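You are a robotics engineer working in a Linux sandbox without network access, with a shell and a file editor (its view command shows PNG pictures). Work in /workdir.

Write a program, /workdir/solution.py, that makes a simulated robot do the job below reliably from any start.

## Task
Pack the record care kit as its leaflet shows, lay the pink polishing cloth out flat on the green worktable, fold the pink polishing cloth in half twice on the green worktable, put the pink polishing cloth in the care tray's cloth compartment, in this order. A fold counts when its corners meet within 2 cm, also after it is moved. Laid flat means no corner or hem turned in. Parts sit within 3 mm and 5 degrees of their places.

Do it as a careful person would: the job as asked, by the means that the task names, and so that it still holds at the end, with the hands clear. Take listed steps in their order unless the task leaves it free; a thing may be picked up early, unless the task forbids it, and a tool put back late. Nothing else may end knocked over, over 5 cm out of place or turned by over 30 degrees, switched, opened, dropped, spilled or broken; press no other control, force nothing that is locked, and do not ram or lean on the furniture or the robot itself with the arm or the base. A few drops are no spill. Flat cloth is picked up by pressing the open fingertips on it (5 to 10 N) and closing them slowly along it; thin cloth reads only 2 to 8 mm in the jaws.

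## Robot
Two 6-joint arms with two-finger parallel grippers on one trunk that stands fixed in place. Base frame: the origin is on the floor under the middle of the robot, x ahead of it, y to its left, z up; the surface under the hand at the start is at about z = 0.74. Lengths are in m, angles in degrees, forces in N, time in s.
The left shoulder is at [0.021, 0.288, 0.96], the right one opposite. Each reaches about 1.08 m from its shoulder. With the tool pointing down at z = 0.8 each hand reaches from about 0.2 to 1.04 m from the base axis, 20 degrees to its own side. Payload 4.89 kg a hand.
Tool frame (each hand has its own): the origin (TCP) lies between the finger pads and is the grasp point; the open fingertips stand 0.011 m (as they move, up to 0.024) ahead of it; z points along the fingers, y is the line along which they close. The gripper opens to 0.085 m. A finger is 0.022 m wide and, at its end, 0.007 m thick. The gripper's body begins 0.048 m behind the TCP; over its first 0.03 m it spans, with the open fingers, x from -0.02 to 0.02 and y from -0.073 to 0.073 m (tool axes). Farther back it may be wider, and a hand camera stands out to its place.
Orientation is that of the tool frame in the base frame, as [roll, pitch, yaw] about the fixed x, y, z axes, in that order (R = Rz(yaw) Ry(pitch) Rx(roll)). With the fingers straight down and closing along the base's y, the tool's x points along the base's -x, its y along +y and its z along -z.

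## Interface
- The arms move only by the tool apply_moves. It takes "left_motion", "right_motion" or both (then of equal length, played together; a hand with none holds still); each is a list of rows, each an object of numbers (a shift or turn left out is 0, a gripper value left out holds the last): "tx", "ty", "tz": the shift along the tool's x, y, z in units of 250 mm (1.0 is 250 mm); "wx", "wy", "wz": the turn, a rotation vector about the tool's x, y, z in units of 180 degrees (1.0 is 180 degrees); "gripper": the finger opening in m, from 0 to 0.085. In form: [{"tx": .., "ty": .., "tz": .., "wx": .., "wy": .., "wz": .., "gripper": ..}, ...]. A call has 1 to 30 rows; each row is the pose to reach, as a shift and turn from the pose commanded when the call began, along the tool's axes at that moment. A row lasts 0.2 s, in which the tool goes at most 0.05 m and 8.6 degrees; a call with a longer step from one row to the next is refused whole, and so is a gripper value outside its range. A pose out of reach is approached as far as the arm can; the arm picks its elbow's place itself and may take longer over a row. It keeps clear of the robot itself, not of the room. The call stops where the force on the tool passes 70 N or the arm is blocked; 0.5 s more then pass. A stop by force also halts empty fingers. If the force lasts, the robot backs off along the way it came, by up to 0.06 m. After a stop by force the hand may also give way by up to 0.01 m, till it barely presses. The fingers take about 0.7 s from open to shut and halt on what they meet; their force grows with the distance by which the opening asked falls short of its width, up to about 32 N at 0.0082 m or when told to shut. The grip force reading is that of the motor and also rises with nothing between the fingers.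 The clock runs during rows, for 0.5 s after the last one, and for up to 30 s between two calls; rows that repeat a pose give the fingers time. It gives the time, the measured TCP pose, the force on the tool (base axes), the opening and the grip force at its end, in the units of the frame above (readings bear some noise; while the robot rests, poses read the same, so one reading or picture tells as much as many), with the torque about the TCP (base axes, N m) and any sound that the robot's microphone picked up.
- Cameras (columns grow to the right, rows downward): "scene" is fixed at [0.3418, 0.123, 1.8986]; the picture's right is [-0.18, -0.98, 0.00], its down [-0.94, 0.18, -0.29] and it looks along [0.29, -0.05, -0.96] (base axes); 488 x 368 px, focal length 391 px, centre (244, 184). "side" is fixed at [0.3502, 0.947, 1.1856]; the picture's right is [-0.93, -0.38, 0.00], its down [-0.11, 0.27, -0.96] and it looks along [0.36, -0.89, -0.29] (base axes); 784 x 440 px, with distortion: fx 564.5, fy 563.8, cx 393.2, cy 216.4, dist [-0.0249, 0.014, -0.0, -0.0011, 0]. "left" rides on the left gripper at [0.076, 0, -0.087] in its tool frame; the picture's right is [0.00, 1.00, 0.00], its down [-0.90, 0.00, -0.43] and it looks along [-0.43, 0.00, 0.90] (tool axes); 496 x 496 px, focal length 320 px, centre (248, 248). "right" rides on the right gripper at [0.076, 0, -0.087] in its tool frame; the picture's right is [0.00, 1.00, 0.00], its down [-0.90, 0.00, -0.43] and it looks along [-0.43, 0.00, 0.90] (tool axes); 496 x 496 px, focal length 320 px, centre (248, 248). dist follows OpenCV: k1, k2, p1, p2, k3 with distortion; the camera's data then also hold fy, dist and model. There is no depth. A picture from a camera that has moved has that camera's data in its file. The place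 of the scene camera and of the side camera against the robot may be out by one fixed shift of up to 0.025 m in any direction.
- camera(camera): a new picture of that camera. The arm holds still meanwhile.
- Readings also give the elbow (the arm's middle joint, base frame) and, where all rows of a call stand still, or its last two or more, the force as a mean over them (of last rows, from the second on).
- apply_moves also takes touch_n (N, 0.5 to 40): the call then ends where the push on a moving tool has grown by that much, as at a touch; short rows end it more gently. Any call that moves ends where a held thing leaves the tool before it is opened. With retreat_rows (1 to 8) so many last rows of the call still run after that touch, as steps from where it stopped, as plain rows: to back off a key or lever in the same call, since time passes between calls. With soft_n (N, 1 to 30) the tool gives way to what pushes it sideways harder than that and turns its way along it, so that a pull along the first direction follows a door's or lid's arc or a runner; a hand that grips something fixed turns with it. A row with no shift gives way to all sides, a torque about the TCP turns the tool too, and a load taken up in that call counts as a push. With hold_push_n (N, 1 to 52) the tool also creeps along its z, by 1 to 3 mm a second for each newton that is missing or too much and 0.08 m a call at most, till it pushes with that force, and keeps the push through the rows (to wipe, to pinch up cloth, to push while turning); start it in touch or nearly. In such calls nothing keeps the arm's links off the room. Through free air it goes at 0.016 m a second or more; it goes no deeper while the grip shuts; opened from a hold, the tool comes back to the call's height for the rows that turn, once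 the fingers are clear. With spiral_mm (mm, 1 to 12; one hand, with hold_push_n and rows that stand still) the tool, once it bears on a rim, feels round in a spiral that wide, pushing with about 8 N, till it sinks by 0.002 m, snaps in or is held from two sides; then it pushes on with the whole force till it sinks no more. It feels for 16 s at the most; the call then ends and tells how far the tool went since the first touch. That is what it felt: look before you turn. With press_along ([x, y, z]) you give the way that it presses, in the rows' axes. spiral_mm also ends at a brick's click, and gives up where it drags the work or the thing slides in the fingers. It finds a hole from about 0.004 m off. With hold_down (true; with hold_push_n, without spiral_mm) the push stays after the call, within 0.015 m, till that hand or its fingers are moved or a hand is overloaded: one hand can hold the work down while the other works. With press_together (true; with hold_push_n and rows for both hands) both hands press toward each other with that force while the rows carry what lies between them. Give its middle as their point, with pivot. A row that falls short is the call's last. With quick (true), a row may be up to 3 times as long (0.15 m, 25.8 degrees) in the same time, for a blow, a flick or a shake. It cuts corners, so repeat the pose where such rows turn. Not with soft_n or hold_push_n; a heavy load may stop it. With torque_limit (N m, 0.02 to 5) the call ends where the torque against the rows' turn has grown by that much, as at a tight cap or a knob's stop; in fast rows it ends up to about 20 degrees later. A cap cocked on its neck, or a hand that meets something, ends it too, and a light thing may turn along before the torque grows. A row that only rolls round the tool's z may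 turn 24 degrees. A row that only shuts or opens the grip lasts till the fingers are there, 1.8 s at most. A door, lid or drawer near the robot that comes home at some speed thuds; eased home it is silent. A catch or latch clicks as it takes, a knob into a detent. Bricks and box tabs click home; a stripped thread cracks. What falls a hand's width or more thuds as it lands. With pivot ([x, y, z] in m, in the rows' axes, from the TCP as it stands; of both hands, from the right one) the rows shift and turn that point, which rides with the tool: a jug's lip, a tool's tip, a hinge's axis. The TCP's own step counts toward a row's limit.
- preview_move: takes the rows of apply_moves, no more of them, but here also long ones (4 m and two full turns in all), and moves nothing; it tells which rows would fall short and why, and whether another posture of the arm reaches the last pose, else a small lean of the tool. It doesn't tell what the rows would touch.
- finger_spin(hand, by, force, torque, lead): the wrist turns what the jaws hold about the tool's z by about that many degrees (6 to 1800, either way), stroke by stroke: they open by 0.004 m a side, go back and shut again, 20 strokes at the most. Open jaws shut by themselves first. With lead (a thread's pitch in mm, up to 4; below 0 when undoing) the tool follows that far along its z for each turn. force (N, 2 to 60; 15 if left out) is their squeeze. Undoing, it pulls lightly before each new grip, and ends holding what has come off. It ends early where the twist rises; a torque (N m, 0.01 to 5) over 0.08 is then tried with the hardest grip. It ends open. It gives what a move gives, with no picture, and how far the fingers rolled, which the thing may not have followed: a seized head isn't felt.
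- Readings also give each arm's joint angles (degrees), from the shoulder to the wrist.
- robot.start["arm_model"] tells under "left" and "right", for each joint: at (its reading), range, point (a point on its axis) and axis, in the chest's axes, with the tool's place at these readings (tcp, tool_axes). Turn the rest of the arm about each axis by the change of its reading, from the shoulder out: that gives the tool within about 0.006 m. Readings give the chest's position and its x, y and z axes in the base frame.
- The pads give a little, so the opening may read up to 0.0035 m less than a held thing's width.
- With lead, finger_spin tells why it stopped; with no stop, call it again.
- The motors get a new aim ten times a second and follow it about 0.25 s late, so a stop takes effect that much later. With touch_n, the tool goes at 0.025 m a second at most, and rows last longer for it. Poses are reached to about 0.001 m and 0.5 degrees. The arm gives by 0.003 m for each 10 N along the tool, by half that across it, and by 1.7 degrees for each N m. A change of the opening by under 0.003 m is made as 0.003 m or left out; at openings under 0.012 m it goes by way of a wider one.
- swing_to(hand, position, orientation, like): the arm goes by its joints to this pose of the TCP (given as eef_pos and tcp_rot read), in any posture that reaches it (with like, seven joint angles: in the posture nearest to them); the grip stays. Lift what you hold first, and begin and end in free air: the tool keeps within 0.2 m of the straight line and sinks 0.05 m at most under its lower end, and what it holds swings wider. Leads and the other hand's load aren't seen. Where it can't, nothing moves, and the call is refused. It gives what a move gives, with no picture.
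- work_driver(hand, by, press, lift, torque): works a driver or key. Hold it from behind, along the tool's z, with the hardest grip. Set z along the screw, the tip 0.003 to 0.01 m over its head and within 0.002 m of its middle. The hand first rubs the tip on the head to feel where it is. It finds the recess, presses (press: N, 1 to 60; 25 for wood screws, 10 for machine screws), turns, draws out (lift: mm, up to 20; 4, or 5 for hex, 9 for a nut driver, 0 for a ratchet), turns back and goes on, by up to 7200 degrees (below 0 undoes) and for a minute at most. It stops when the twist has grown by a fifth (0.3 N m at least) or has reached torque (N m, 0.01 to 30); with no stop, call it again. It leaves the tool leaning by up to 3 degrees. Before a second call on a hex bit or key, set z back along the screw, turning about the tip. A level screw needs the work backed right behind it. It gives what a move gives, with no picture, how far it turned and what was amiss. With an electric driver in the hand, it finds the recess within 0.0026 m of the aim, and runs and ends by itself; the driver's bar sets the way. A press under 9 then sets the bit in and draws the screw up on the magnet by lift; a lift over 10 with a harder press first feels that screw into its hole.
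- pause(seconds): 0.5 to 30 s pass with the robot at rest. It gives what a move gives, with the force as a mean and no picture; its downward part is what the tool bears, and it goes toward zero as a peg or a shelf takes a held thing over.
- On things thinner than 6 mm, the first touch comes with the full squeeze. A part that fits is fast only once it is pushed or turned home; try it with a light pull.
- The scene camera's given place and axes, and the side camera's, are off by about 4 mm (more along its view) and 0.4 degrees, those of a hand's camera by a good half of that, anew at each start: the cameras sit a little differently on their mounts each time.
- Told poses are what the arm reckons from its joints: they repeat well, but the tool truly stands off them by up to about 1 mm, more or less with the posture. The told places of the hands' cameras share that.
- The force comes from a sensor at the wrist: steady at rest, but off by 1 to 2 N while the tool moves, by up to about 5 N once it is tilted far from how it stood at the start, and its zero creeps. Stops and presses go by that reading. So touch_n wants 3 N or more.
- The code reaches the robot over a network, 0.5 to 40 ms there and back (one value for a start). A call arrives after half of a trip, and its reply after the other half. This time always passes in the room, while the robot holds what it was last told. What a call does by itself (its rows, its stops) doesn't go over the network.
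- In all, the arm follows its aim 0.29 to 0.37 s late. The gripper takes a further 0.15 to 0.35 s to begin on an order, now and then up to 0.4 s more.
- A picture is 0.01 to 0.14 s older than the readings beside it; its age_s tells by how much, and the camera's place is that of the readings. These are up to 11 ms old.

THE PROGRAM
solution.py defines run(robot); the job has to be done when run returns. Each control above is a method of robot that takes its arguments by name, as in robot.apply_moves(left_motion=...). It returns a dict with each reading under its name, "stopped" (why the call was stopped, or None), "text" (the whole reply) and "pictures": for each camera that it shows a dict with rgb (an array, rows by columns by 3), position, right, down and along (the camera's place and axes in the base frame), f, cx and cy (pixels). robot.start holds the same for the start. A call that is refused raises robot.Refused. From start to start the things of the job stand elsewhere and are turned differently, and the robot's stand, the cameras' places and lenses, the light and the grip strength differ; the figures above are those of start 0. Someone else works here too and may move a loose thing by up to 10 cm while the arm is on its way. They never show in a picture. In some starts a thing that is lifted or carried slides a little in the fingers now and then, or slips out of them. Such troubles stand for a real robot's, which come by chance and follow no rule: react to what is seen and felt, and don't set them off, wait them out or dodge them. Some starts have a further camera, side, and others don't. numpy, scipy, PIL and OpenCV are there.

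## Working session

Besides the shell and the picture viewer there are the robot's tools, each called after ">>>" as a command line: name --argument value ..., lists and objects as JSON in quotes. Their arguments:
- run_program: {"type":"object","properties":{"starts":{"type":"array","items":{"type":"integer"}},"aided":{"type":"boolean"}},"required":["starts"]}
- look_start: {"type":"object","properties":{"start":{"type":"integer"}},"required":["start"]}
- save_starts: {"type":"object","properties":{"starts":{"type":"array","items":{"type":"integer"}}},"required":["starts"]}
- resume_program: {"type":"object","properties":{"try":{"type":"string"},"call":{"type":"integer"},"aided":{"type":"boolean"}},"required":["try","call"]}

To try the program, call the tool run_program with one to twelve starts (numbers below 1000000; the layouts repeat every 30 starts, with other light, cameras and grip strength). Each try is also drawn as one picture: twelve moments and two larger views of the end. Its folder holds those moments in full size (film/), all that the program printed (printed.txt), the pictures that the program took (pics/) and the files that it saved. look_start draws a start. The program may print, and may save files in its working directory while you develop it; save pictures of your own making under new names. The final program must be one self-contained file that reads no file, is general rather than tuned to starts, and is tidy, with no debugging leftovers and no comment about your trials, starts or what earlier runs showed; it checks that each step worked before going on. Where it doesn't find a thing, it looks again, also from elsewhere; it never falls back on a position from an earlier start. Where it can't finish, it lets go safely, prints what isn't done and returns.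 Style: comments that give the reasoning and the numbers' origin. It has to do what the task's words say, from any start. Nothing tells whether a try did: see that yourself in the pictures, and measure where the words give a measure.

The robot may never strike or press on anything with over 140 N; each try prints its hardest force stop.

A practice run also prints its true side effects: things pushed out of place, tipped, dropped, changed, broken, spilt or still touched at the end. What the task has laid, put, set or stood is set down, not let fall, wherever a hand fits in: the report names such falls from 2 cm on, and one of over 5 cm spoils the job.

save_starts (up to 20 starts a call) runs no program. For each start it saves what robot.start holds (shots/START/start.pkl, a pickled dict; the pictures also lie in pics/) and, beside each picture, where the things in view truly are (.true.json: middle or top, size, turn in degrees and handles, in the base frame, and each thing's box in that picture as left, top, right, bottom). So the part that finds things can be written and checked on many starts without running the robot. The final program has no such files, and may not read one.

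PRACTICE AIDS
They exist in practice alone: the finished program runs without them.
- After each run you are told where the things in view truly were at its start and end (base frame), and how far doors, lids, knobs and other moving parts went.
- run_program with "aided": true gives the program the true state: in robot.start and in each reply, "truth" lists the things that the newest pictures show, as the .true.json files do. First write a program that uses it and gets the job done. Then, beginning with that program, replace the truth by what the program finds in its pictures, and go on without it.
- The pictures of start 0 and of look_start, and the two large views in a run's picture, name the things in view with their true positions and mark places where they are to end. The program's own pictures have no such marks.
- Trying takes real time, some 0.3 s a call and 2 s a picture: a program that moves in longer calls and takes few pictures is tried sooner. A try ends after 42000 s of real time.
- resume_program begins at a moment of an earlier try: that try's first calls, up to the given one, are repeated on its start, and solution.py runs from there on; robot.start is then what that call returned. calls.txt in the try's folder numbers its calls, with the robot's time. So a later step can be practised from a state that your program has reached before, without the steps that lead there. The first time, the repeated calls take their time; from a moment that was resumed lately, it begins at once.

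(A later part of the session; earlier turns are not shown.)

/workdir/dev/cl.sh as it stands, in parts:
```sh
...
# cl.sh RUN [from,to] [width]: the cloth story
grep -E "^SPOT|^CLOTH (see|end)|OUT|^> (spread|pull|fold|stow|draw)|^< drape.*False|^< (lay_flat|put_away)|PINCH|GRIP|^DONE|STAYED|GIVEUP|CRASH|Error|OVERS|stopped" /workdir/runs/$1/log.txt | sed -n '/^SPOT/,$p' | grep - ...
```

>>> run_program --starts '[0,2,3,4,7,8,9,10,13,16,21,23]' --aided true

```text
start 0: the program ran to its end; ended at 188 s after 120 calls; force stops 0; side effects: none; picture: runs/037_start0/film.png
truly, at the start (base frame, m): record care tray middle [0.677, -0.2, 0.761], turned -90.0 degrees; blue cleaner bottle middle [0.448, 0.067, 0.788], turned -36.0 degrees; orange cleaner bottle middle [0.53, -0.385, 0.776], turned -93.0 degrees; yellow stylus brush middle [0.54, -0.08, 0.774], turned -18.0 degrees; silver record weight middle [0.465, -0.03, 0.768], turned -87.0 degrees; black stylus scale middle [0.465, -0.365, 0.76], turned -84.0 degrees; walnut record brush middle [0.462, -0.221, 0.765], turned -85.0 degrees; green bubble level middle [0.448, -0.094, 0.76], turned -167.0 degrees; brass spindle adapter middle [0.53, -0.31, 0.765], turned -88.0 degrees; red stylus box middle [0.521, -0.135, 0.762], turned 92.0 degrees; purple stylus gel pot middle [0.533, -0.232, 0.762], turned -95.0 degrees; pink polishing cloth middle [0.774, 0.306, 0.758], its own corners [[0.811, 0.411, 0.741], [0.788, 0.335, 0.741], [0.833, 0.23, 0.741], [0.701, 0.235, 0.772]], 26% lying open; green worktable top [0.72, -0.18, 0.74], turned -90.0 degrees; care tray's cloth compartment top [0.677, -0.079, 0.755], turned -90.0 degrees; beige work board middle [0.605, -0.2, 0.744], turned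 -90.0 degrees
truly, at the end (base frame, m): record care tray middle [0.677, -0.2, 0.761], turned -90.0 degrees; blue cleaner bottle middle [0.735, -0.254, 0.802], turned -20.0 degrees; orange cleaner bottle middle [0.53, -0.385, 0.776], turned -93.0 degrees; yellow stylus brush middle [0.54, -0.08, 0.774], turned -18.0 degrees; silver record weight middle [0.675, -0.265, 0.774], turned -88.0 degrees; walnut record brush middle [0.462, -0.221, 0.765], turned -85.0 degrees; green bubble level middle [0.448, -0.094, 0.76], turned -167.0 degrees; brass spindle adapter middle [0.53, -0.31, 0.765], turned -88.0 degrees; red stylus box middle [0.521, -0.135, 0.762], turned 92.0 degrees; purple stylus gel pot middle [0.533, -0.232, 0.762], turned -95.0 degrees; pink polishing cloth middle [0.589, 0.247, 0.743], its own corners [[0.462, 0.377, 0.741], [0.709, 0.368, 0.741], [0.712, 0.113, 0.741], [0.479, 0.133, 0.741]], 91% lying open; green worktable top [0.72, -0.18, 0.74], turned -90.0 degrees; care tray's cloth compartment top [0.677, -0.079, 0.755], turned -90.0 degrees

start 2: the program ran to its end; ended at 163 s after 117 calls; force stops 0; side effects: none; picture: runs/037_start2/film.png
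truly, at the start (base frame, m): record care tray middle [0.727, -0.15, 0.761], turned -90.0 degrees; blue cleaner bottle middle [0.641, 0.119, 0.788], turned 103.0 degrees; orange cleaner bottle middle [0.569, -0.325, 0.776], turned 73.0 degrees; yellow stylus brush middle [0.58, -0.032, 0.774], turned -90.0 degrees; silver record weight middle [0.499, 0.164, 0.759], turned -108.0 degrees; black stylus scale middle [0.515, -0.315, 0.76], turned -84.0 degrees; walnut record brush middle [0.515, -0.19, 0.765], turned -94.0 degrees; green bubble level middle [0.49, -0.017, 0.76], turned -22.0 degrees; brass spindle adapter middle [0.58, -0.26, 0.765], turned -88.0 degrees; red stylus box middle [0.597, -0.105, 0.762], turned -64.0 degrees; purple stylus gel pot middle [0.589, -0.175, 0.762], turned -104.0 degrees; pink polishing cloth middle [0.798, 0.383, 0.759], its own corners [[0.818, 0.485, 0.741], [0.821, 0.392, 0.741], [0.855, 0.278, 0.741], [0.72, 0.408, 0.741]], 30% lying open; green worktable top [0.77, -0.13, 0.74], turned -90.0 degrees; care tray's cloth compartment top [0.727, -0.029, 0.755], turned -90.0 degrees; beige work board middle [0.655, -0.15, 0.744], turned -90.0 degrees
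truly, at the end (base frame, m): record care tray middle [0.727, -0.15, 0.761], turned -90.0 degrees; blue cleaner bottle middle [0.785, -0.205, 0.802], turned 122.0 degrees; orange cleaner bottle middle [0.569, -0.325, 0.776], turned 74.0 degrees; yellow stylus brush middle [0.58, -0.032, 0.774], turned -90.0 degrees; silver record weight middle [0.724, -0.215, 0.774], turned -104.0 degrees; black stylus scale middle [0.515, -0.315, 0.76], turned -84.0 degrees; walnut record brush middle [0.515, -0.19, 0.765], turned -94.0 degrees; green bubble level middle [0.49, -0.017, 0.76], turned -22.0 degrees; brass spindle adapter middle [0.58, -0.26, 0.765], turned -88.0 degrees; red stylus box middle [0.597, -0.105, 0.762], turned -64.0 degrees; purple stylus gel pot middle [0.589, -0.175, 0.762], turned -104.0 degrees; pink polishing cloth middle [0.648, 0.249, 0.742], its own corners [[0.533, 0.113, 0.741], [0.518, 0.357, 0.742], [0.762, 0.388, 0.745], [0.781, 0.137, 0.742]], 93% lying open; green worktable top [0.77, -0.13, 0.74], turned -90.0 degrees; care tray's cloth compartment top [0.727, -0.029, 0.755], turned -90.0 degrees

start 3: the program ran to its end; ended at 173 s after 116 calls; force stops 0; side effects: none; picture: runs/037_start3/film.png
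truly, at the start (base frame, m): record care tray middle [0.677, -0.15, 0.761], turned -90.0 degrees; blue cleaner bottle middle [0.611, 0.141, 0.788], turned 48.0 degrees; orange cleaner bottle middle [0.53, -0.335, 0.776], turned -93.0 degrees; yellow stylus brush middle [0.53, -0.068, 0.774], turned -18.0 degrees; silver record weight middle [0.502, 0.06, 0.768], turned 12.0 degrees; black stylus scale middle [0.461, -0.389, 0.757], turned 47.0 degrees; walnut record brush middle [0.465, -0.19, 0.765], turned -94.0 degrees; green bubble level middle [0.489, -0.051, 0.76], turned -180.0 degrees; brass spindle adapter middle [0.529, -0.281, 0.765], turned -137.0 degrees; red stylus box middle [0.527, -0.126, 0.762], turned 167.0 degrees; purple stylus gel pot middle [0.533, -0.182, 0.762], turned -95.0 degrees; pink polishing cloth middle [0.74, 0.424, 0.757], its own corners [[0.738, 0.53, 0.741], [0.739, 0.445, 0.741], [0.821, 0.36, 0.741], [0.644, 0.418, 0.741]], 32% lying open; green worktable top [0.72, -0.13, 0.74], turned -90.0 degrees; care tray's cloth compartment top [0.677, -0.029, 0.755], turned -90.0 degrees; beige work board middle [0.605, -0.15, 0.744], turned -90.0 degrees
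truly, at the end (base frame, m): record care tray middle [0.677, -0.15, 0.761], turned -90.0 degrees; blue cleaner bottle middle [0.735, -0.205, 0.802], turned 58.0 degrees; orange cleaner bottle middle [0.53, -0.335, 0.776], turned -93.0 degrees; yellow stylus brush middle [0.53, -0.068, 0.774], turned -18.0 degrees; silver record weight middle [0.675, -0.215, 0.774], turned 15.0 degrees; black stylus scale middle [0.461, -0.389, 0.757], turned 47.0 degrees; walnut record brush middle [0.465, -0.19, 0.765], turned -94.0 degrees; green bubble level middle [0.489, -0.051, 0.76], turned -180.0 degrees; brass spindle adapter middle [0.529, -0.281, 0.765], turned -137.0 degrees; red stylus box middle [0.527, -0.126, 0.762], turned 167.0 degrees; purple stylus gel pot middle [0.533, -0.182, 0.762], turned -95.0 degrees; pink polishing cloth middle [0.591, 0.177, 0.746], its own corners [[0.451, 0.27, 0.741], [0.664, 0.29, 0.741], [0.73, 0.08, 0.746], [0.503, 0.085, 0.741]], 69% lying open; green worktable top [0.72, -0.13, 0.74], turned -90.0 degrees; care tray's cloth compartment top [0.677, -0.029, 0.755], turned -90.0 degrees; beige work board middle [0.605, -0.15, 0.744], turned -90.0 degrees

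start 4: the program ran to its end; ended at 174 s after 122 calls; force stops 0; side effects: none; picture: runs/037_start4/film.png
truly, at the start (base frame, m): record care tray middle [0.577, -0.1, 0.761], turned -90.0 degrees; blue cleaner bottle middle [0.485, 0.237, 0.788], turned -55.0 degrees; orange cleaner bottle middle [0.413, -0.261, 0.776], turned 101.0 degrees; yellow stylus brush middle [0.451, 0.046, 0.774], turned -112.0 degrees; silver record weight middle [0.374, 0.078, 0.768], turned -70.0 degrees; black stylus scale middle [0.377, -0.341, 0.756], turned 30.0 degrees; walnut record brush middle [0.365, -0.14, 0.765], turned -94.0 degrees; green bubble level middle [0.363, 0.001, 0.76], turned 169.0 degrees; brass spindle adapter middle [0.43, -0.21, 0.765], turned -88.0 degrees; red stylus box middle [0.436, 0.002, 0.762], turned -5.0 degrees; purple stylus gel pot middle [0.433, -0.132, 0.762], turned -95.0 degrees; pink polishing cloth middle [0.644, 0.416, 0.759], its own corners [[0.619, 0.539, 0.753], [0.625, 0.436, 0.741], [0.741, 0.332, 0.741], [0.545, 0.4, 0.741]], 36% lying open; green worktable top [0.62, -0.08, 0.74], turned -90.0 degrees; care tray's cloth compartment top [0.577, 0.021, 0.755], turned -90.0 degrees; care kit leaflet middle [0.995, 0.37, 0.975], turned -90.0 degrees; beige work board middle [0.505, -0.1, 0.744], turned -90.0 degrees
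truly, at the end (base frame, m): record care tray middle [0.577, -0.1, 0.761], turned -90.0 degrees; blue cleaner bottle middle [0.635, -0.155, 0.802], turned -38.0 degrees; orange cleaner bottle middle [0.413, -0.261, 0.776], turned 101.0 degrees; yellow stylus brush middle [0.451, 0.046, 0.774], turned -112.0 degrees; silver record weight middle [0.575, -0.165, 0.774], turned -90.0 degrees; black stylus scale middle [0.377, -0.341, 0.756], turned 30.0 degrees; walnut record brush middle [0.365, -0.14, 0.765], turned -94.0 degrees; green bubble level middle [0.363, 0.001, 0.76], turned 169.0 degrees; brass spindle adapter middle [0.43, -0.21, 0.765], turned -88.0 degrees; red stylus box middle [0.436, 0.002, 0.762], turned -5.0 degrees; purple stylus gel pot middle [0.433, -0.132, 0.762], turned -95.0 degrees; pink polishing cloth middle [0.589, 0.332, 0.744], its own corners [[0.494, 0.18, 0.741], [0.448, 0.43, 0.741], [0.7, 0.448, 0.741], [0.727, 0.243, 0.742]], 87% lying open; green worktable top [0.62, -0.08, 0.74], turned -90.0 degrees; care tray's cloth compartment top [0.577, 0.021, 0.755], turned -90.0 degrees

start 7: the program ran to its end; ended at 170 s after 114 calls; force stops 1, the hardest at 107 N; side effects: none; picture: runs/037_start7/film.png
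truly, at the start (base frame, m): record care tray middle [0.677, -0.1, 0.761], turned -90.0 degrees; blue cleaner bottle middle [0.518, 0.159, 0.788], turned -105.0 degrees; orange cleaner bottle middle [0.525, -0.298, 0.776], turned -48.0 degrees; yellow stylus brush middle [0.53, 0.018, 0.774], turned -90.0 degrees; silver record weight middle [0.432, 0.099, 0.768], turned -173.0 degrees; black stylus scale middle [0.465, -0.265, 0.76], turned -84.0 degrees; walnut record brush middle [0.465, -0.14, 0.765], turned -94.0 degrees; green bubble level middle [0.421, -0.02, 0.757], turned 103.0 degrees; brass spindle adapter middle [0.538, -0.235, 0.765], turned -179.0 degrees; red stylus box middle [0.53, -0.048, 0.762], turned -85.0 degrees; purple stylus gel pot middle [0.528, -0.117, 0.762], turned 1.0 degrees; pink polishing cloth middle [0.834, 0.44, 0.758], its own corners [[0.802, 0.539, 0.741], [0.857, 0.484, 0.741], [0.927, 0.426, 0.741], [0.761, 0.377, 0.741]], 28% lying open; green worktable top [0.72, -0.08, 0.74], turned -90.0 degrees; care tray's cloth compartment top [0.677, 0.021, 0.755], turned -90.0 degrees; beige work board middle [0.605, -0.1, 0.744], turned -90.0 degrees
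truly, at the end (base frame, m): record care tray middle [0.677, -0.1, 0.761], turned -90.0 degrees; blue cleaner bottle middle [0.735, -0.154, 0.802], turned -93.0 degrees; orange cleaner bottle middle [0.525, -0.298, 0.776], turned -48.0 degrees; yellow stylus brush middle [0.53, 0.018, 0.774], turned -90.0 degrees; silver record weight middle [0.675, -0.165, 0.774], turned -170.0 degrees; black stylus scale middle [0.465, -0.265, 0.76], turned -84.0 degrees; walnut record brush middle [0.465, -0.14, 0.765], turned -94.0 degrees; green bubble level middle [0.421, -0.02, 0.757], turned 103.0 degrees; brass spindle adapter middle [0.538, -0.235, 0.765], turned -179.0 degrees; red stylus box middle [0.53, -0.048, 0.762], turned -85.0 degrees; purple stylus gel pot middle [0.528, -0.117, 0.762], turned 1.0 degrees; pink polishing cloth middle [0.537, 0.307, 0.752], its own corners [[0.495, 0.349, 0.748], [0.61, 0.39, 0.741], [0.514, 0.185, 0.741], [0.417, 0.239, 0.741]], 36% lying open; green worktable top [0.72, -0.08, 0.74], turned -90.0 degrees; care tray's cloth compartment top [0.677, 0.021, 0.755], turned -90.0 degrees

start 8: the program ran to its end; ended at 292 s after 189 calls; force stops 4, the hardest at 198 N; side effects: none; picture: runs/037_start8/film.png
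truly, at the start (base frame, m): record care tray middle [0.577, -0.2, 0.761], turned -90.0 degrees; blue cleaner bottle middle [0.428, 0.098, 0.758], turned -180.0 degrees; orange cleaner bottle middle [0.43, -0.385, 0.776], turned -93.0 degrees; yellow stylus brush middle [0.43, -0.082, 0.774], turned -90.0 degrees; silver record weight middle [0.322, -0.013, 0.766], turned 14.0 degrees; black stylus scale middle [0.359, -0.427, 0.758], turned -156.0 degrees; walnut record brush middle [0.365, -0.24, 0.765], turned -94.0 degrees; green bubble level middle [0.32, -0.086, 0.756], turned -101.0 degrees; brass spindle adapter middle [0.43, -0.31, 0.765], turned -88.0 degrees; red stylus box middle [0.42, -0.128, 0.762], turned -131.0 degrees; purple stylus gel pot middle [0.433, -0.232, 0.762], turned -95.0 degrees; pink polishing cloth middle [0.675, 0.321, 0.756], its own corners [[0.704, 0.432, 0.742], [0.715, 0.345, 0.744], [0.736, 0.227, 0.741], [0.58, 0.34, 0.741]], 33% lying open; green worktable top [0.62, -0.18, 0.74], turned -90.0 degrees; care tray's cloth compartment top [0.577, -0.079, 0.755], turned -90.0 degrees; care kit leaflet middle [1.008, 0.258, 0.975], turned -90.0 degrees; box leaflet middle [0.995, -0.63, 0.975], turned -90.0 degrees
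truly, at the end (base frame, m): record care tray middle [0.534, -0.139, 0.761], turned -86.0 degrees; blue cleaner bottle middle [0.596, -0.19, 0.802], turned 76.0 degrees; orange cleaner bottle middle [0.43, -0.385, 0.776], turned -93.0 degrees; yellow stylus brush middle [0.404, -0.144, 0.758], turned -172.0 degrees; silver record weight middle [0.538, -0.204, 0.774], turned 16.0 degrees; black stylus scale middle [0.359, -0.428, 0.758], turned -156.0 degrees; walnut record brush middle [0.365, -0.24, 0.765], turned -94.0 degrees; green bubble level middle [0.316, -0.085, 0.756], turned -103.0 degrees; brass spindle adapter middle [0.43, -0.31, 0.765], turned -88.0 degrees; red stylus box middle [0.368, -0.157, 0.762], turned -122.0 degrees; purple stylus gel pot middle [0.409, -0.237, 0.762], turned -92.0 degrees; pink polishing cloth middle [0.435, -0.093, 0.77], its own corners [[0.298, -0.119, 0.742], [0.409, -0.013, 0.76], [0.447, -0.043, 0.77], [0.492, -0.144, 0.756]], 32% lying open; green worktable top [0.62, -0.18, 0.74], turned -90.0 degrees; care tray's cloth compartment top [0.525, -0.018, 0.755], turned -86.0 degrees; beige work board middle [0.505, -0.2, 0.744], turned -90.0 degrees

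start 9: the program ran to its end; ended at 222 s after 148 calls; force stops 0; side effects: none; picture: runs/037_start9/film.png
truly, at the start (base frame, m): record care tray middle [0.577, -0.25, 0.761], turned -90.0 degrees; blue cleaner bottle middle [0.423, -0.055, 0.796], turned 121.0 degrees; orange cleaner bottle middle [0.431, -0.419, 0.776], turned -133.0 degrees; yellow stylus brush middle [0.43, -0.132, 0.774], turned -90.0 degrees; silver record weight middle [0.4, 0.058, 0.759], turned 44.0 degrees; black stylus scale middle [0.38, -0.484, 0.757], turned 29.0 degrees; walnut record brush middle [0.365, -0.29, 0.765], turned -94.0 degrees; green bubble level middle [0.385, -0.143, 0.76], turned 99.0 degrees; brass spindle adapter middle [0.43, -0.36, 0.765], turned -88.0 degrees; red stylus box middle [0.43, -0.198, 0.762], turned -85.0 degrees; purple stylus gel pot middle [0.433, -0.282, 0.762], turned -95.0 degrees; pink polishing cloth middle [0.631, 0.319, 0.759], its own corners [[0.598, 0.409, 0.741], [0.633, 0.339, 0.741], [0.733, 0.284, 0.741], [0.546, 0.272, 0.741]], 31% lying open; green worktable top [0.62, -0.23, 0.74], turned -90.0 degrees; care tray's cloth compartment top [0.577, -0.129, 0.755], turned -90.0 degrees; beige work board middle [0.505, -0.25, 0.744], turned -90.0 degrees; care kit leaflet middle [0.998, 0.191, 0.975], turned -88.0 degrees
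truly, at the end (base frame, m): record care tray middle [0.577, -0.25, 0.761], turned -90.0 degrees; blue cleaner bottle middle [0.635, -0.306, 0.802], turned 132.0 degrees; orange cleaner bottle middle [0.431, -0.419, 0.776], turned -133.0 degrees; yellow stylus brush middle [0.43, -0.132, 0.774], turned -90.0 degrees; silver record weight middle [0.575, -0.315, 0.774], turned 52.0 degrees; black stylus scale middle [0.38, -0.484, 0.757], turned 29.0 degrees; walnut record brush middle [0.365, -0.29, 0.765], turned -94.0 degrees; green bubble level middle [0.385, -0.143, 0.76], turned 99.0 degrees; brass spindle adapter middle [0.43, -0.36, 0.765], turned -88.0 degrees; red stylus box middle [0.43, -0.198, 0.762], turned -85.0 degrees; purple stylus gel pot middle [0.433, -0.282, 0.762], turned -95.0 degrees; pink polishing cloth middle [0.69, 0.046, 0.745], its own corners [[0.58, 0.183, 0.741], [0.808, 0.135, 0.741], [0.807, -0.051, 0.741], [0.58, -0.029, 0.741]], 69% lying open; green worktable top [0.62, -0.23, 0.74], turned -90.0 degrees; care tray's cloth compartment top [0.577, -0.129, 0.755], turned -90.0 degrees; care kit leaflet middle [0.998, 0.191, 0.975], turned -88.0 degrees; beige work board middle [0.505, -0.25, 0.744], turned -90.0 degrees

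start 10: the program ran to its end; ended at 308 s after 190 calls; force stops 0; side effects: none; picture: runs/037_start10/film.png
truly, at the start (base frame, m): record care tray middle [0.627, -0.25, 0.761], turned -90.0 degrees; blue cleaner bottle middle [0.456, 0.03, 0.788], turned -10.0 degrees; orange cleaner bottle middle [0.493, -0.441, 0.776], turned 138.0 degrees; yellow stylus brush middle [0.467, -0.116, 0.774], turned -18.0 degrees; silver record weight middle [0.538, 0.018, 0.759], turned 19.0 degrees; black stylus scale middle [0.419, -0.485, 0.757], turned -157.0 degrees; walnut record brush middle [0.415, -0.29, 0.765], turned -94.0 degrees; green bubble level middle [0.422, -0.12, 0.76], turned -74.0 degrees; brass spindle adapter middle [0.494, -0.374, 0.765], turned 107.0 degrees; red stylus box middle [0.494, -0.17, 0.762], turned 175.0 degrees; purple stylus gel pot middle [0.483, -0.282, 0.762], turned -95.0 degrees; pink polishing cloth middle [0.752, 0.314, 0.759], its own corners [[0.754, 0.42, 0.741], [0.775, 0.334, 0.741], [0.814, 0.24, 0.741], [0.793, 0.354, 0.76]], 25% lying open; green worktable top [0.67, -0.23, 0.74], turned -90.0 degrees; care tray's cloth compartment top [0.627, -0.129, 0.755], turned -90.0 degrees; beige work board middle [0.555, -0.25, 0.744], turned -90.0 degrees; yellow kids t-shirt middle [0.783, -0.785, 0.772], its own corners (two of the hem, then the upper outer ends) [[0.704, -0.79, 0.741], [0.776, -0.781, 0.741], [0.833, -0.884, 0.741], [0.729, -0.709, 0.741]], the middle of its top edge [0.867, -0.808, 0.745], 20% lying open
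truly, at the end (base frame, m): record care tray middle [0.614, -0.264, 0.761], turned -86.0 degrees; blue cleaner bottle middle [0.675, -0.315, 0.802], turned 11.0 degrees; orange cleaner bottle middle [0.495, -0.465, 0.776], turned 142.0 degrees; yellow stylus brush middle [0.445, -0.142, 0.774], turned -13.0 degrees; silver record weight middle [0.617, -0.329, 0.774], turned 26.0 degrees; black stylus scale middle [0.424, -0.515, 0.756], turned -166.0 degrees; walnut record brush middle [0.406, -0.32, 0.765], turned -90.0 degrees; green bubble level middle [0.401, -0.149, 0.76], turned -70.0 degrees; brass spindle adapter middle [0.491, -0.398, 0.765], turned 111.0 degrees; red stylus box middle [0.476, -0.194, 0.762], turned 179.0 degrees; purple stylus gel pot middle [0.473, -0.307, 0.762], turned -91.0 degrees; pink polishing cloth middle [0.586, 0.026, 0.754], its own corners [[0.5, 0.084, 0.748], [0.478, -0.069, 0.758], [0.608, -0.052, 0.75], [0.656, 0.095, 0.741]], 55% lying open; green worktable top [0.67, -0.23, 0.74], turned -90.0 degrees; care tray's cloth compartment top [0.605, -0.144, 0.755], turned -86.0 degrees; care kit leaflet middle [1.051, 0.184, 0.975], turned -91.0 degrees

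start 13: the program ran to its end; ended at 266 s after 183 calls; force stops 1, the hardest at 73 N; side effects: none; picture: runs/037_start13/film.png
truly, at the start (base frame, m): record care tray middle [0.627, -0.25, 0.761], turned -90.0 degrees; blue cleaner bottle middle [0.515, 0.022, 0.788], turned 137.0 degrees; orange cleaner bottle middle [0.491, -0.442, 0.776], turned -176.0 degrees; yellow stylus brush middle [0.48, -0.132, 0.774], turned -90.0 degrees; silver record weight middle [0.389, -0.107, 0.768], turned 171.0 degrees; black stylus scale middle [0.408, -0.485, 0.756], turned 180.0 degrees; walnut record brush middle [0.415, -0.29, 0.765], turned -94.0 degrees; green bubble level middle [0.392, -0.18, 0.76], turned 19.0 degrees; brass spindle adapter middle [0.48, -0.36, 0.765], turned -88.0 degrees; red stylus box middle [0.493, -0.195, 0.762], turned -111.0 degrees; purple stylus gel pot middle [0.487, -0.292, 0.762], turned 122.0 degrees; pink polishing cloth middle [0.679, 0.285, 0.757], its own corners [[0.685, 0.404, 0.741], [0.703, 0.303, 0.741], [0.764, 0.221, 0.741], [0.58, 0.271, 0.741]], 33% lying open; green worktable top [0.67, -0.23, 0.74], turned -90.0 degrees; care tray's cloth compartment top [0.627, -0.129, 0.755], turned -90.0 degrees; beige work board middle [0.555, -0.25, 0.744], turned -90.0 degrees
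truly, at the end (base frame, m): record care tray middle [0.627, -0.25, 0.761], turned -90.0 degrees; blue cleaner bottle middle [0.685, -0.305, 0.802], turned 150.0 degrees; orange cleaner bottle middle [0.491, -0.442, 0.776], turned -176.0 degrees; yellow stylus brush middle [0.48, -0.132, 0.774], turned -90.0 degrees; silver record weight middle [0.625, -0.315, 0.774], turned 171.0 degrees; black stylus scale middle [0.408, -0.485, 0.756], turned 180.0 degrees; walnut record brush middle [0.415, -0.29, 0.765], turned -94.0 degrees; green bubble level middle [0.392, -0.18, 0.76], turned 19.0 degrees; brass spindle adapter middle [0.48, -0.36, 0.765], turned -88.0 degrees; red stylus box middle [0.493, -0.195, 0.762], turned -111.0 degrees; purple stylus gel pot middle [0.487, -0.292, 0.762], turned 122.0 degrees; pink polishing cloth middle [0.846, 0.404, 0.746], its own corners [[0.783, 0.508, 0.717], [0.782, 0.423, 0.752], [0.964, 0.437, 0.741], [0.839, 0.365, 0.742]], 39% lying open; green worktable top [0.67, -0.23, 0.74], turned -90.0 degrees; care tray's cloth compartment top [0.627, -0.129, 0.755], turned -90.0 degrees; beige work board middle [0.555, -0.25, 0.744], turned -90.0 degrees; care kit leaflet middle [1.048, 0.201, 0.975], turned -91.0 degrees

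start 16: the program ran to its end; ended at 187 s after 131 calls; force stops 0; side effects: none; picture: runs/037_start16/film.png
truly, at the start (base frame, m): record care tray middle [0.727, -0.2, 0.761], turned -90.0 degrees; blue cleaner bottle middle [0.475, 0.09, 0.758], turned 4.0 degrees; orange cleaner bottle middle [0.58, -0.385, 0.776], turned -93.0 degrees; yellow stylus brush middle [0.58, -0.082, 0.774], turned -90.0 degrees; silver record weight middle [0.653, 0.105, 0.759], turned -23.0 degrees; black stylus scale middle [0.512, -0.399, 0.76], turned -34.0 degrees; walnut record brush middle [0.515, -0.24, 0.765], turned -94.0 degrees; green bubble level middle [0.536, -0.089, 0.76], turned 7.0 degrees; brass spindle adapter middle [0.58, -0.31, 0.765], turned -88.0 degrees; red stylus box middle [0.574, -0.174, 0.762], turned 171.0 degrees; purple stylus gel pot middle [0.583, -0.232, 0.762], turned -95.0 degrees; pink polishing cloth middle [0.897, 0.384, 0.759], its own corners [[0.852, 0.467, 0.741], [0.892, 0.393, 0.741], [0.991, 0.353, 0.742], [0.855, 0.368, 0.741]], 28% lying open; green worktable top [0.77, -0.18, 0.74], turned -90.0 degrees; care tray's cloth compartment top [0.727, -0.079, 0.755], turned -90.0 degrees; beige work board middle [0.655, -0.2, 0.744], turned -90.0 degrees
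truly, at the end (base frame, m): record care tray middle [0.727, -0.2, 0.761], turned -90.0 degrees; blue cleaner bottle middle [0.784, -0.255, 0.802], turned 101.0 degrees; orange cleaner bottle middle [0.58, -0.385, 0.776], turned -93.0 degrees; yellow stylus brush middle [0.58, -0.082, 0.774], turned -90.0 degrees; silver record weight middle [0.725, -0.264, 0.774], turned -22.0 degrees; black stylus scale middle [0.512, -0.399, 0.76], turned -34.0 degrees; walnut record brush middle [0.515, -0.24, 0.765], turned -94.0 degrees; green bubble level middle [0.536, -0.089, 0.76], turned 7.0 degrees; brass spindle adapter middle [0.58, -0.31, 0.765], turned -88.0 degrees; red stylus box middle [0.574, -0.174, 0.762], turned 171.0 degrees; purple stylus gel pot middle [0.583, -0.232, 0.762], turned -95.0 degrees; pink polishing cloth middle [0.559, 0.267, 0.743], its own corners [[0.484, 0.157, 0.741], [0.442, 0.403, 0.739], [0.693, 0.379, 0.741], [0.663, 0.127, 0.741]], 87% lying open; green worktable top [0.77, -0.18, 0.74], turned -90.0 degrees; care tray's cloth compartment top [0.727, -0.079, 0.755], turned -90.0 degrees

start 21: the program ran to its end; ended at 193 s after 128 calls; force stops 0; side effects: none; picture: runs/037_start21/film.png
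truly, at the start (base frame, m): record care tray middle [0.677, -0.15, 0.761], turned -90.0 degrees; blue cleaner bottle middle [0.475, 0.14, 0.758], turned -178.0 degrees; orange cleaner bottle middle [0.53, -0.335, 0.776], turned -93.0 degrees; yellow stylus brush middle [0.523, -0.01, 0.774], turned -2.0 degrees; silver record weight middle [0.601, 0.123, 0.759], turned 86.0 degrees; black stylus scale middle [0.465, -0.315, 0.76], turned -84.0 degrees; walnut record brush middle [0.465, -0.19, 0.765], turned -94.0 degrees; green bubble level middle [0.418, -0.024, 0.756], turned -60.0 degrees; brass spindle adapter middle [0.53, -0.26, 0.765], turned -88.0 degrees; red stylus box middle [0.53, -0.098, 0.762], turned -85.0 degrees; purple stylus gel pot middle [0.539, -0.174, 0.762], turned -9.0 degrees; pink polishing cloth middle [0.772, 0.362, 0.758], its own corners [[0.782, 0.467, 0.741], [0.788, 0.376, 0.741], [0.846, 0.293, 0.741], [0.676, 0.363, 0.741]], 31% lying open; green worktable top [0.72, -0.13, 0.74], turned -90.0 degrees; care tray's cloth compartment top [0.677, -0.029, 0.755], turned -90.0 degrees; beige work board middle [0.605, -0.15, 0.744], turned -90.0 degrees; care kit leaflet middle [1.102, 0.312, 0.975], turned -91.0 degrees
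truly, at the end (base frame, m): record care tray middle [0.677, -0.15, 0.761], turned -90.0 degrees; blue cleaner bottle middle [0.734, -0.205, 0.802], turned -152.0 degrees; orange cleaner bottle middle [0.53, -0.335, 0.776], turned -93.0 degrees; yellow stylus brush middle [0.523, -0.01, 0.774], turned -2.0 degrees; silver record weight middle [0.675, -0.215, 0.774], turned 92.0 degrees; black stylus scale middle [0.465, -0.315, 0.76], turned -84.0 degrees; walnut record brush middle [0.465, -0.19, 0.765], turned -94.0 degrees; green bubble level middle [0.418, -0.024, 0.756], turned -60.0 degrees; brass spindle adapter middle [0.53, -0.26, 0.765], turned -88.0 degrees; red stylus box middle [0.53, -0.098, 0.762], turned -85.0 degrees; purple stylus gel pot middle [0.539, -0.174, 0.762], turned -9.0 degrees; pink polishing cloth middle [0.578, 0.252, 0.746], its own corners [[0.536, 0.112, 0.741], [0.467, 0.345, 0.743], [0.691, 0.384, 0.741], [0.658, 0.13, 0.747]], 66% lying open; green worktable top [0.72, -0.13, 0.74], turned -90.0 degrees; care tray's cloth compartment top [0.677, -0.029, 0.755], turned -90.0 degrees

start 23: the program ran to its end; ended at 189 s after 129 calls; force stops 0; side effects: none; picture: runs/037_start23/film.png
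truly, at the start (base frame, m): record care tray middle [0.577, -0.3, 0.761], turned -90.0 degrees; blue cleaner bottle middle [0.332, -0.013, 0.758], turned -179.0 degrees; orange cleaner bottle middle [0.431, -0.51, 0.776], turned 12.0 degrees; yellow stylus brush middle [0.455, -0.167, 0.774], turned 38.0 degrees; silver record weight middle [0.428, 0.013, 0.759], turned 177.0 degrees; black stylus scale middle [0.357, -0.509, 0.76], turned -161.0 degrees; walnut record brush middle [0.365, -0.34, 0.765], turned -94.0 degrees; green bubble level middle [0.357, -0.2, 0.76], turned 4.0 degrees; brass spindle adapter middle [0.43, -0.41, 0.765], turned -88.0 degrees; red stylus box middle [0.443, -0.277, 0.762], turned -9.0 degrees; purple stylus gel pot middle [0.431, -0.346, 0.762], turned 177.0 degrees; pink polishing cloth middle [0.735, 0.251, 0.76], its own corners [[0.726, 0.357, 0.742], [0.747, 0.272, 0.741], [0.82, 0.189, 0.741], [0.645, 0.243, 0.741]], 30% lying open; green worktable top [0.62, -0.28, 0.74], turned -90.0 degrees; care tray's cloth compartment top [0.577, -0.179, 0.755], turned -90.0 degrees; beige work board middle [0.505, -0.3, 0.744], turned -90.0 degrees
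truly, at the end (base frame, m): record care tray middle [0.577, -0.3, 0.761], turned -90.0 degrees; blue cleaner bottle middle [0.636, -0.355, 0.802], turned 131.0 degrees; orange cleaner bottle middle [0.431, -0.51, 0.776], turned 12.0 degrees; yellow stylus brush middle [0.455, -0.167, 0.774], turned 38.0 degrees; silver record weight middle [0.575, -0.366, 0.774], turned 169.0 degrees; black stylus scale middle [0.357, -0.509, 0.76], turned -161.0 degrees; walnut record brush middle [0.365, -0.34, 0.765], turned -94.0 degrees; green bubble level middle [0.357, -0.2, 0.76], turned 4.0 degrees; brass spindle adapter middle [0.43, -0.41, 0.765], turned -88.0 degrees; red stylus box middle [0.443, -0.277, 0.762], turned -9.0 degrees; purple stylus gel pot middle [0.431, -0.346, 0.762], turned 177.0 degrees; pink polishing cloth middle [0.606, 0.075, 0.743], its own corners [[0.536, -0.058, 0.741], [0.476, 0.175, 0.741], [0.726, 0.212, 0.747], [0.729, -0.042, 0.741]], 87% lying open; green worktable top [0.62, -0.28, 0.74], turned -90.0 degrees; care tray's cloth compartment top [0.577, -0.179, 0.755], turned -90.0 degrees; care kit leaflet middle [1.007, 0.17, 0.975], turned -89.0 degrees
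```

```bash
cd /workdir/runs; for s in 0 2 21 23 ; do echo == $s; sed -n '/^< lay_flat/,$p' 037_start$s/log.txt | grep -E "^CLOTH|VAR|^> (stroke|roll)|SHORT|DEPTH|GIVEUP|CRASH" | sed 's/^CLOTH //; s/ x .*//' | cut -c1-120 | head -16; done;  grep -m1 -B3 -A22 "^> stroke" 037_start0/log.txt | sed 's/real [0-9/]* //' | cut -c1-260
```

```text
== 0
  VAR force 3.0
> stroke [0.545 0.162],[0.639 0.251],[0.737 0.345],3
stroke 562,340,1 770,376,41 710,157,1 498,125,1 open 0.57 top 65 d 215 231 214 224
> stroke [0.637 0.253],[0.546 0.16 ],[0.452 0.064],3
  SHORT
stroke 533,339,1 689,348,1 707,118,1 482,106,1 open 0.62 top 35 d 156 231 225 239
> stroke [0.636 0.159],[0.548 0.255],[0.457 0.354],3
stroke 460,378,1 700,368,1 698,120,1 489,135,1 open 0.82 top 17 d 240 248 210 245
> stroke [0.548 0.255],[0.636 0.159],[0.727 0.059],3
stroke 462,377,1 709,368,1 712,113,1 479,133,1 open 0.91 top 18 d 247 255 234 245
see 462,377,1 709,368,1 712,113,1 479,133,1 open 0.91 top 18 d 247 255 234 245
  DEPTH [0.003 0.001 0.004 0.005]
end 462,377,1 709,368,1 712,113,1 479,133,1 open 0.91 top 18 d 247 255 234 245
== 2
  VAR force 5.0
> stroke [0.576 0.279],[0.675 0.194],[0.777 0.105],5
stroke 600,109,1 552,324,1 751,278,1 803,71,1 open 0.51 top 51 d 220 204 213 207
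> stroke [0.674 0.193],[0.577 0.279],[0.475 0.368],5
  SHORT
stroke 541,108,1 528,343,1 750,331,1 767,135,1 open 0.71 top 43 d 235 222 197 228
> stroke [0.584 0.187],[0.668 0.286],[0.755 0.389],5
stroke 531,105,1 528,359,2 756,393,5 783,144,2 open 0.94 top 13 d 254 231 250 255
> stroke [0.667 0.286],[0.584 0.186],[0.497 0.083],5
stroke 533,113,1 518,357,2 762,388,5 781,137,2 open 0.93 top 11 d 244 246 252 249
see 533,113,1 518,357,2 762,388,5 781,137,2 open 0.93 top 11 d 244 246 252 249
  DEPTH [0.003 0.    0.002 0.003]
end 533,113,1 518,357,2 762,388,5 781,137,2 open 0.93 top 11 d 244 246 252 249
== 21
  VAR force 3.0
> stroke [0.526 0.297],[0.617 0.205],[0.712 0.109],3
stroke 565,104,1 483,342,1 670,296,1 732,99,2 open 0.53 top 58 d 252 193 207 167
> stroke [0.617 0.205],[0.526 0.298],[0.432 0.395],3
  SHORT
stroke 550,119,1 468,358,1 678,365,1 668,114,4 open 0.64 top 40 d 253 210 251 118
> stroke [0.528 0.203],[0.615 0.299],[0.706 0.399],3
stroke 554,122,2 468,351,2 687,389,1 676,139,7 open 0.65 top 36 d 245 222 250 123
> stroke [0.616 0.298],[0.527 0.204],[0.434 0.106],3
stroke 536,112,1 467,345,3 691,384,1 658,130,7 open 0.66 top 39 d 243 227 256 123
see 536,112,1 467,345,3 691,384,1 658,130,7 open 0.66 top 39 d 243 227 256 123
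  DEPTH [0.003 0.003 0.002 0.   ]
end 536,112,1 467,345,3 691,384,1 658,130,7 open 0.66 top 39 d 243 227 256 123
== 23
  VAR force 3.0
> stroke [0.548 0.132],[0.643 0.043],[ 0.741 -0.049],3
stroke 578,-37,1 514,175,1 718,147,4 772,-73,3 open 0.51 top 56 d 221 206 227 197
> stroke [0.643 0.043],[0.548 0.132],[0.45  0.225],3
  SHORT
stroke 563,-44,1 465,179,1 716,181,1 717,-44,1 open 0.72 top 34 d 244 251 225 154
> stroke [0.553 0.039],[0.638 0.137],[0.727 0.239],3
stroke 561,-46,1 481,186,1 726,212,6 718,-43,1 open 0.8 top 31 d 245 246 255 157
> stroke [0.636 0.138],[0.555 0.037],[ 0.47  -0.068],3
stroke 536,-58,1 476,175,1 726,212,7 729,-42,1 open 0.87 top 25 d 241 253 254 194
see 536,-58,1 476,175,1 726,212,7 729,-42,1 open 0.87 top 25 d 241 253 254 194
  DEPTH [0.001 0.002 0.001 0.003]
end 536,-58,1 476,175,1 726,212,7 729,-42,1 open 0.87 top 25 d 241 253 254 194
  OUT sides [243. 252. 234. 244.] span 246 254 area 0.881 True 474,337:0.79*0 704,82:0.65*2 472,85:0.64*3 714,323:0.61*1
< lay_flat  -> .
  VAR force 3.0
> stroke [0.545 0.162],[0.639 0.251],[0.737 0.345],3
 [91] apply 7 {'quick': True} t 150.6  ('l', [0.6384, 0.3313, 0.9059], [179.9, -0.2, 133.6], [0.3, 0.4, -0.5], 0.0223) ('r', [0.5423, 0.0798, 0.9069], [171.9, 0.0, 133.9], [0.3, 0.1, 0.7], 0.085)
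 [92] apply 3 {'quick': True} t 152.6  ('l', [0.6386, 0.2515, 0.8169], [179.9, -0.1, 133.6], [0.0, 0.0, -0.4], 0.0) ('r', [0.5421, 0.1592, 0.8164], [172.4, 0.0, 133.7], [-0.2, -0.1, 0.4], 0.0)
 [93] apply 1  t 153.5  ('l', [0.6395, 0.2514, 0.7707], [179.9, -0.2, 133.6], [0.4, -0.1, -0.5], 0.0) ('r', [0.5423, 0.1594, 0.7706], [172.0, -0.3, 133.7], [1.0, -0.5, 0.5], 0.0)
 [94] apply 3 {'hold_push_n': 12.0, 'hold_down': True} t 154.8  ('r', [0.5435, 0.1609, 0.7659], [171.8, -0.2, 133.7], [-1.4, -2.6, 9.1], 0.0)
 [95] apply 15 {'hold_push_n': 3.0} t 158.5  ('l', [0.7308, 0.3375, 0.7653], [-178.5, -0.1, 133.7], [-17.1, -19.3, 5.0], 0.0)
 [96] apply 2  t 159.6  ('l', [0.7311, 0.3378, 0.8119], [-178.6, -0.1, 133.8], [-15.7, -17.5, -0.9], 0.0) ('r', [0.5489, 0.1665, 0.8081], [170.3, -0.4, 134.2], [15.7, 16.9, 0.7], 0.0)
< stroke [0.545 0.162],[0.639 0.251],[0.737 0.345 -> None
 [97] pic v025 scene 
CLOTH stroke 562,340,1 770,376,41 710,157,1 498,125,1 open 0.57 top 65 d 215 231 214 224 x 235 372
> stroke [0.637 0.253],[0.546 0.16 ],[0.452 0.064],3
 [98] apply 3 {'quick': True} t 160.9  ('l', [0.644, 0.2622, 0.817], [-173.4, 0.1, 135.4], [0.2, -0.4, -0.8], 0.0) ('r', [0.5407, 0.1546, 0.8149], [-178.6, 0.2, 134.9], [-0.1, -0.4, 0.2], 0.0)
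  SHORT
 [99] apply 2  t 162.1  ('l', [0.6439, 0.2622, 0.8662], [-173.4, 0.1, 135.4], [-0.2, -0.1, -0.9], 0.0) ('r', [0.5417, 0.155, 0.8641], [-178.6, 0.2, 134.9], [-0.2, -0.2, 0.6], 0.0)
< stroke [0.637 0.253],[0.546 0.16 ],[0.452 0.064 -> None
 [100] pic v026 scene 
CLOTH stroke 533,339,1 689,348,1 707,118,1 482,106,1 open 0.62 top 35 d 156 231 225 239 x 281 318
> stroke [0.636 0.159],[0.548 0.255],[0.457 0.354],3
 [101] apply 6 {'quick': True} t 164.0  ('l', [0.5482, 0.3346, 0.9069], [180.0, 0.0, -137.6], [0.6, 0.5, -0.6], 0.0) ('r', [0.6386, 0.0768, 0.9068], [172.0, -0.4, -137.6], [-1.2, -0.2, 0.0], 0.0)
 [102] apply 3 {'quick': True} t 165.3  ('l', [0.5474, 0.2544, 0.817], [180.0, 0.0, -137.7], [0.4, -0.1, -0.1], 0.0) ('r', [0.6379, 0.1563, 0.8162], [172.1, -0.2, -137.6], [0.3, -0.1, 0.8], 0.0)
 [103] apply 1  t 166.2  ('l', [0.5482, 0.2543, 0.7715], [180.0, 0.0, -137.7], [0.4, 0.3, -0.1], 0.0) ('r', [0.6387, 0.1568, 0.7716], [172.1, 0.0, -137.6], [0.0, 0.3, 2.8], 0.0)
 [104] apply 3 {'hold_push_n': 12.0, 'hold_down': True} t 167.5  ('r', [0.6382, 0.1569, 0.7687], [172.2, 0.1, -137.7], [0.5, -1.0, 9.3], 0.0)
 [105] apply 15 {'hold_push_n': 3.0} t 171.2  ('l', [0.4576, 0.3536, 0.7656], [-179.6, 0.0, -137.8], [2.9, -3.2, 4.2], 0.0)
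```

```bash
cd /workdir/dev && python cs.py 6 1 6 037_start0 037_start2 037_start21 037_start23
```

```text
(no output)
```

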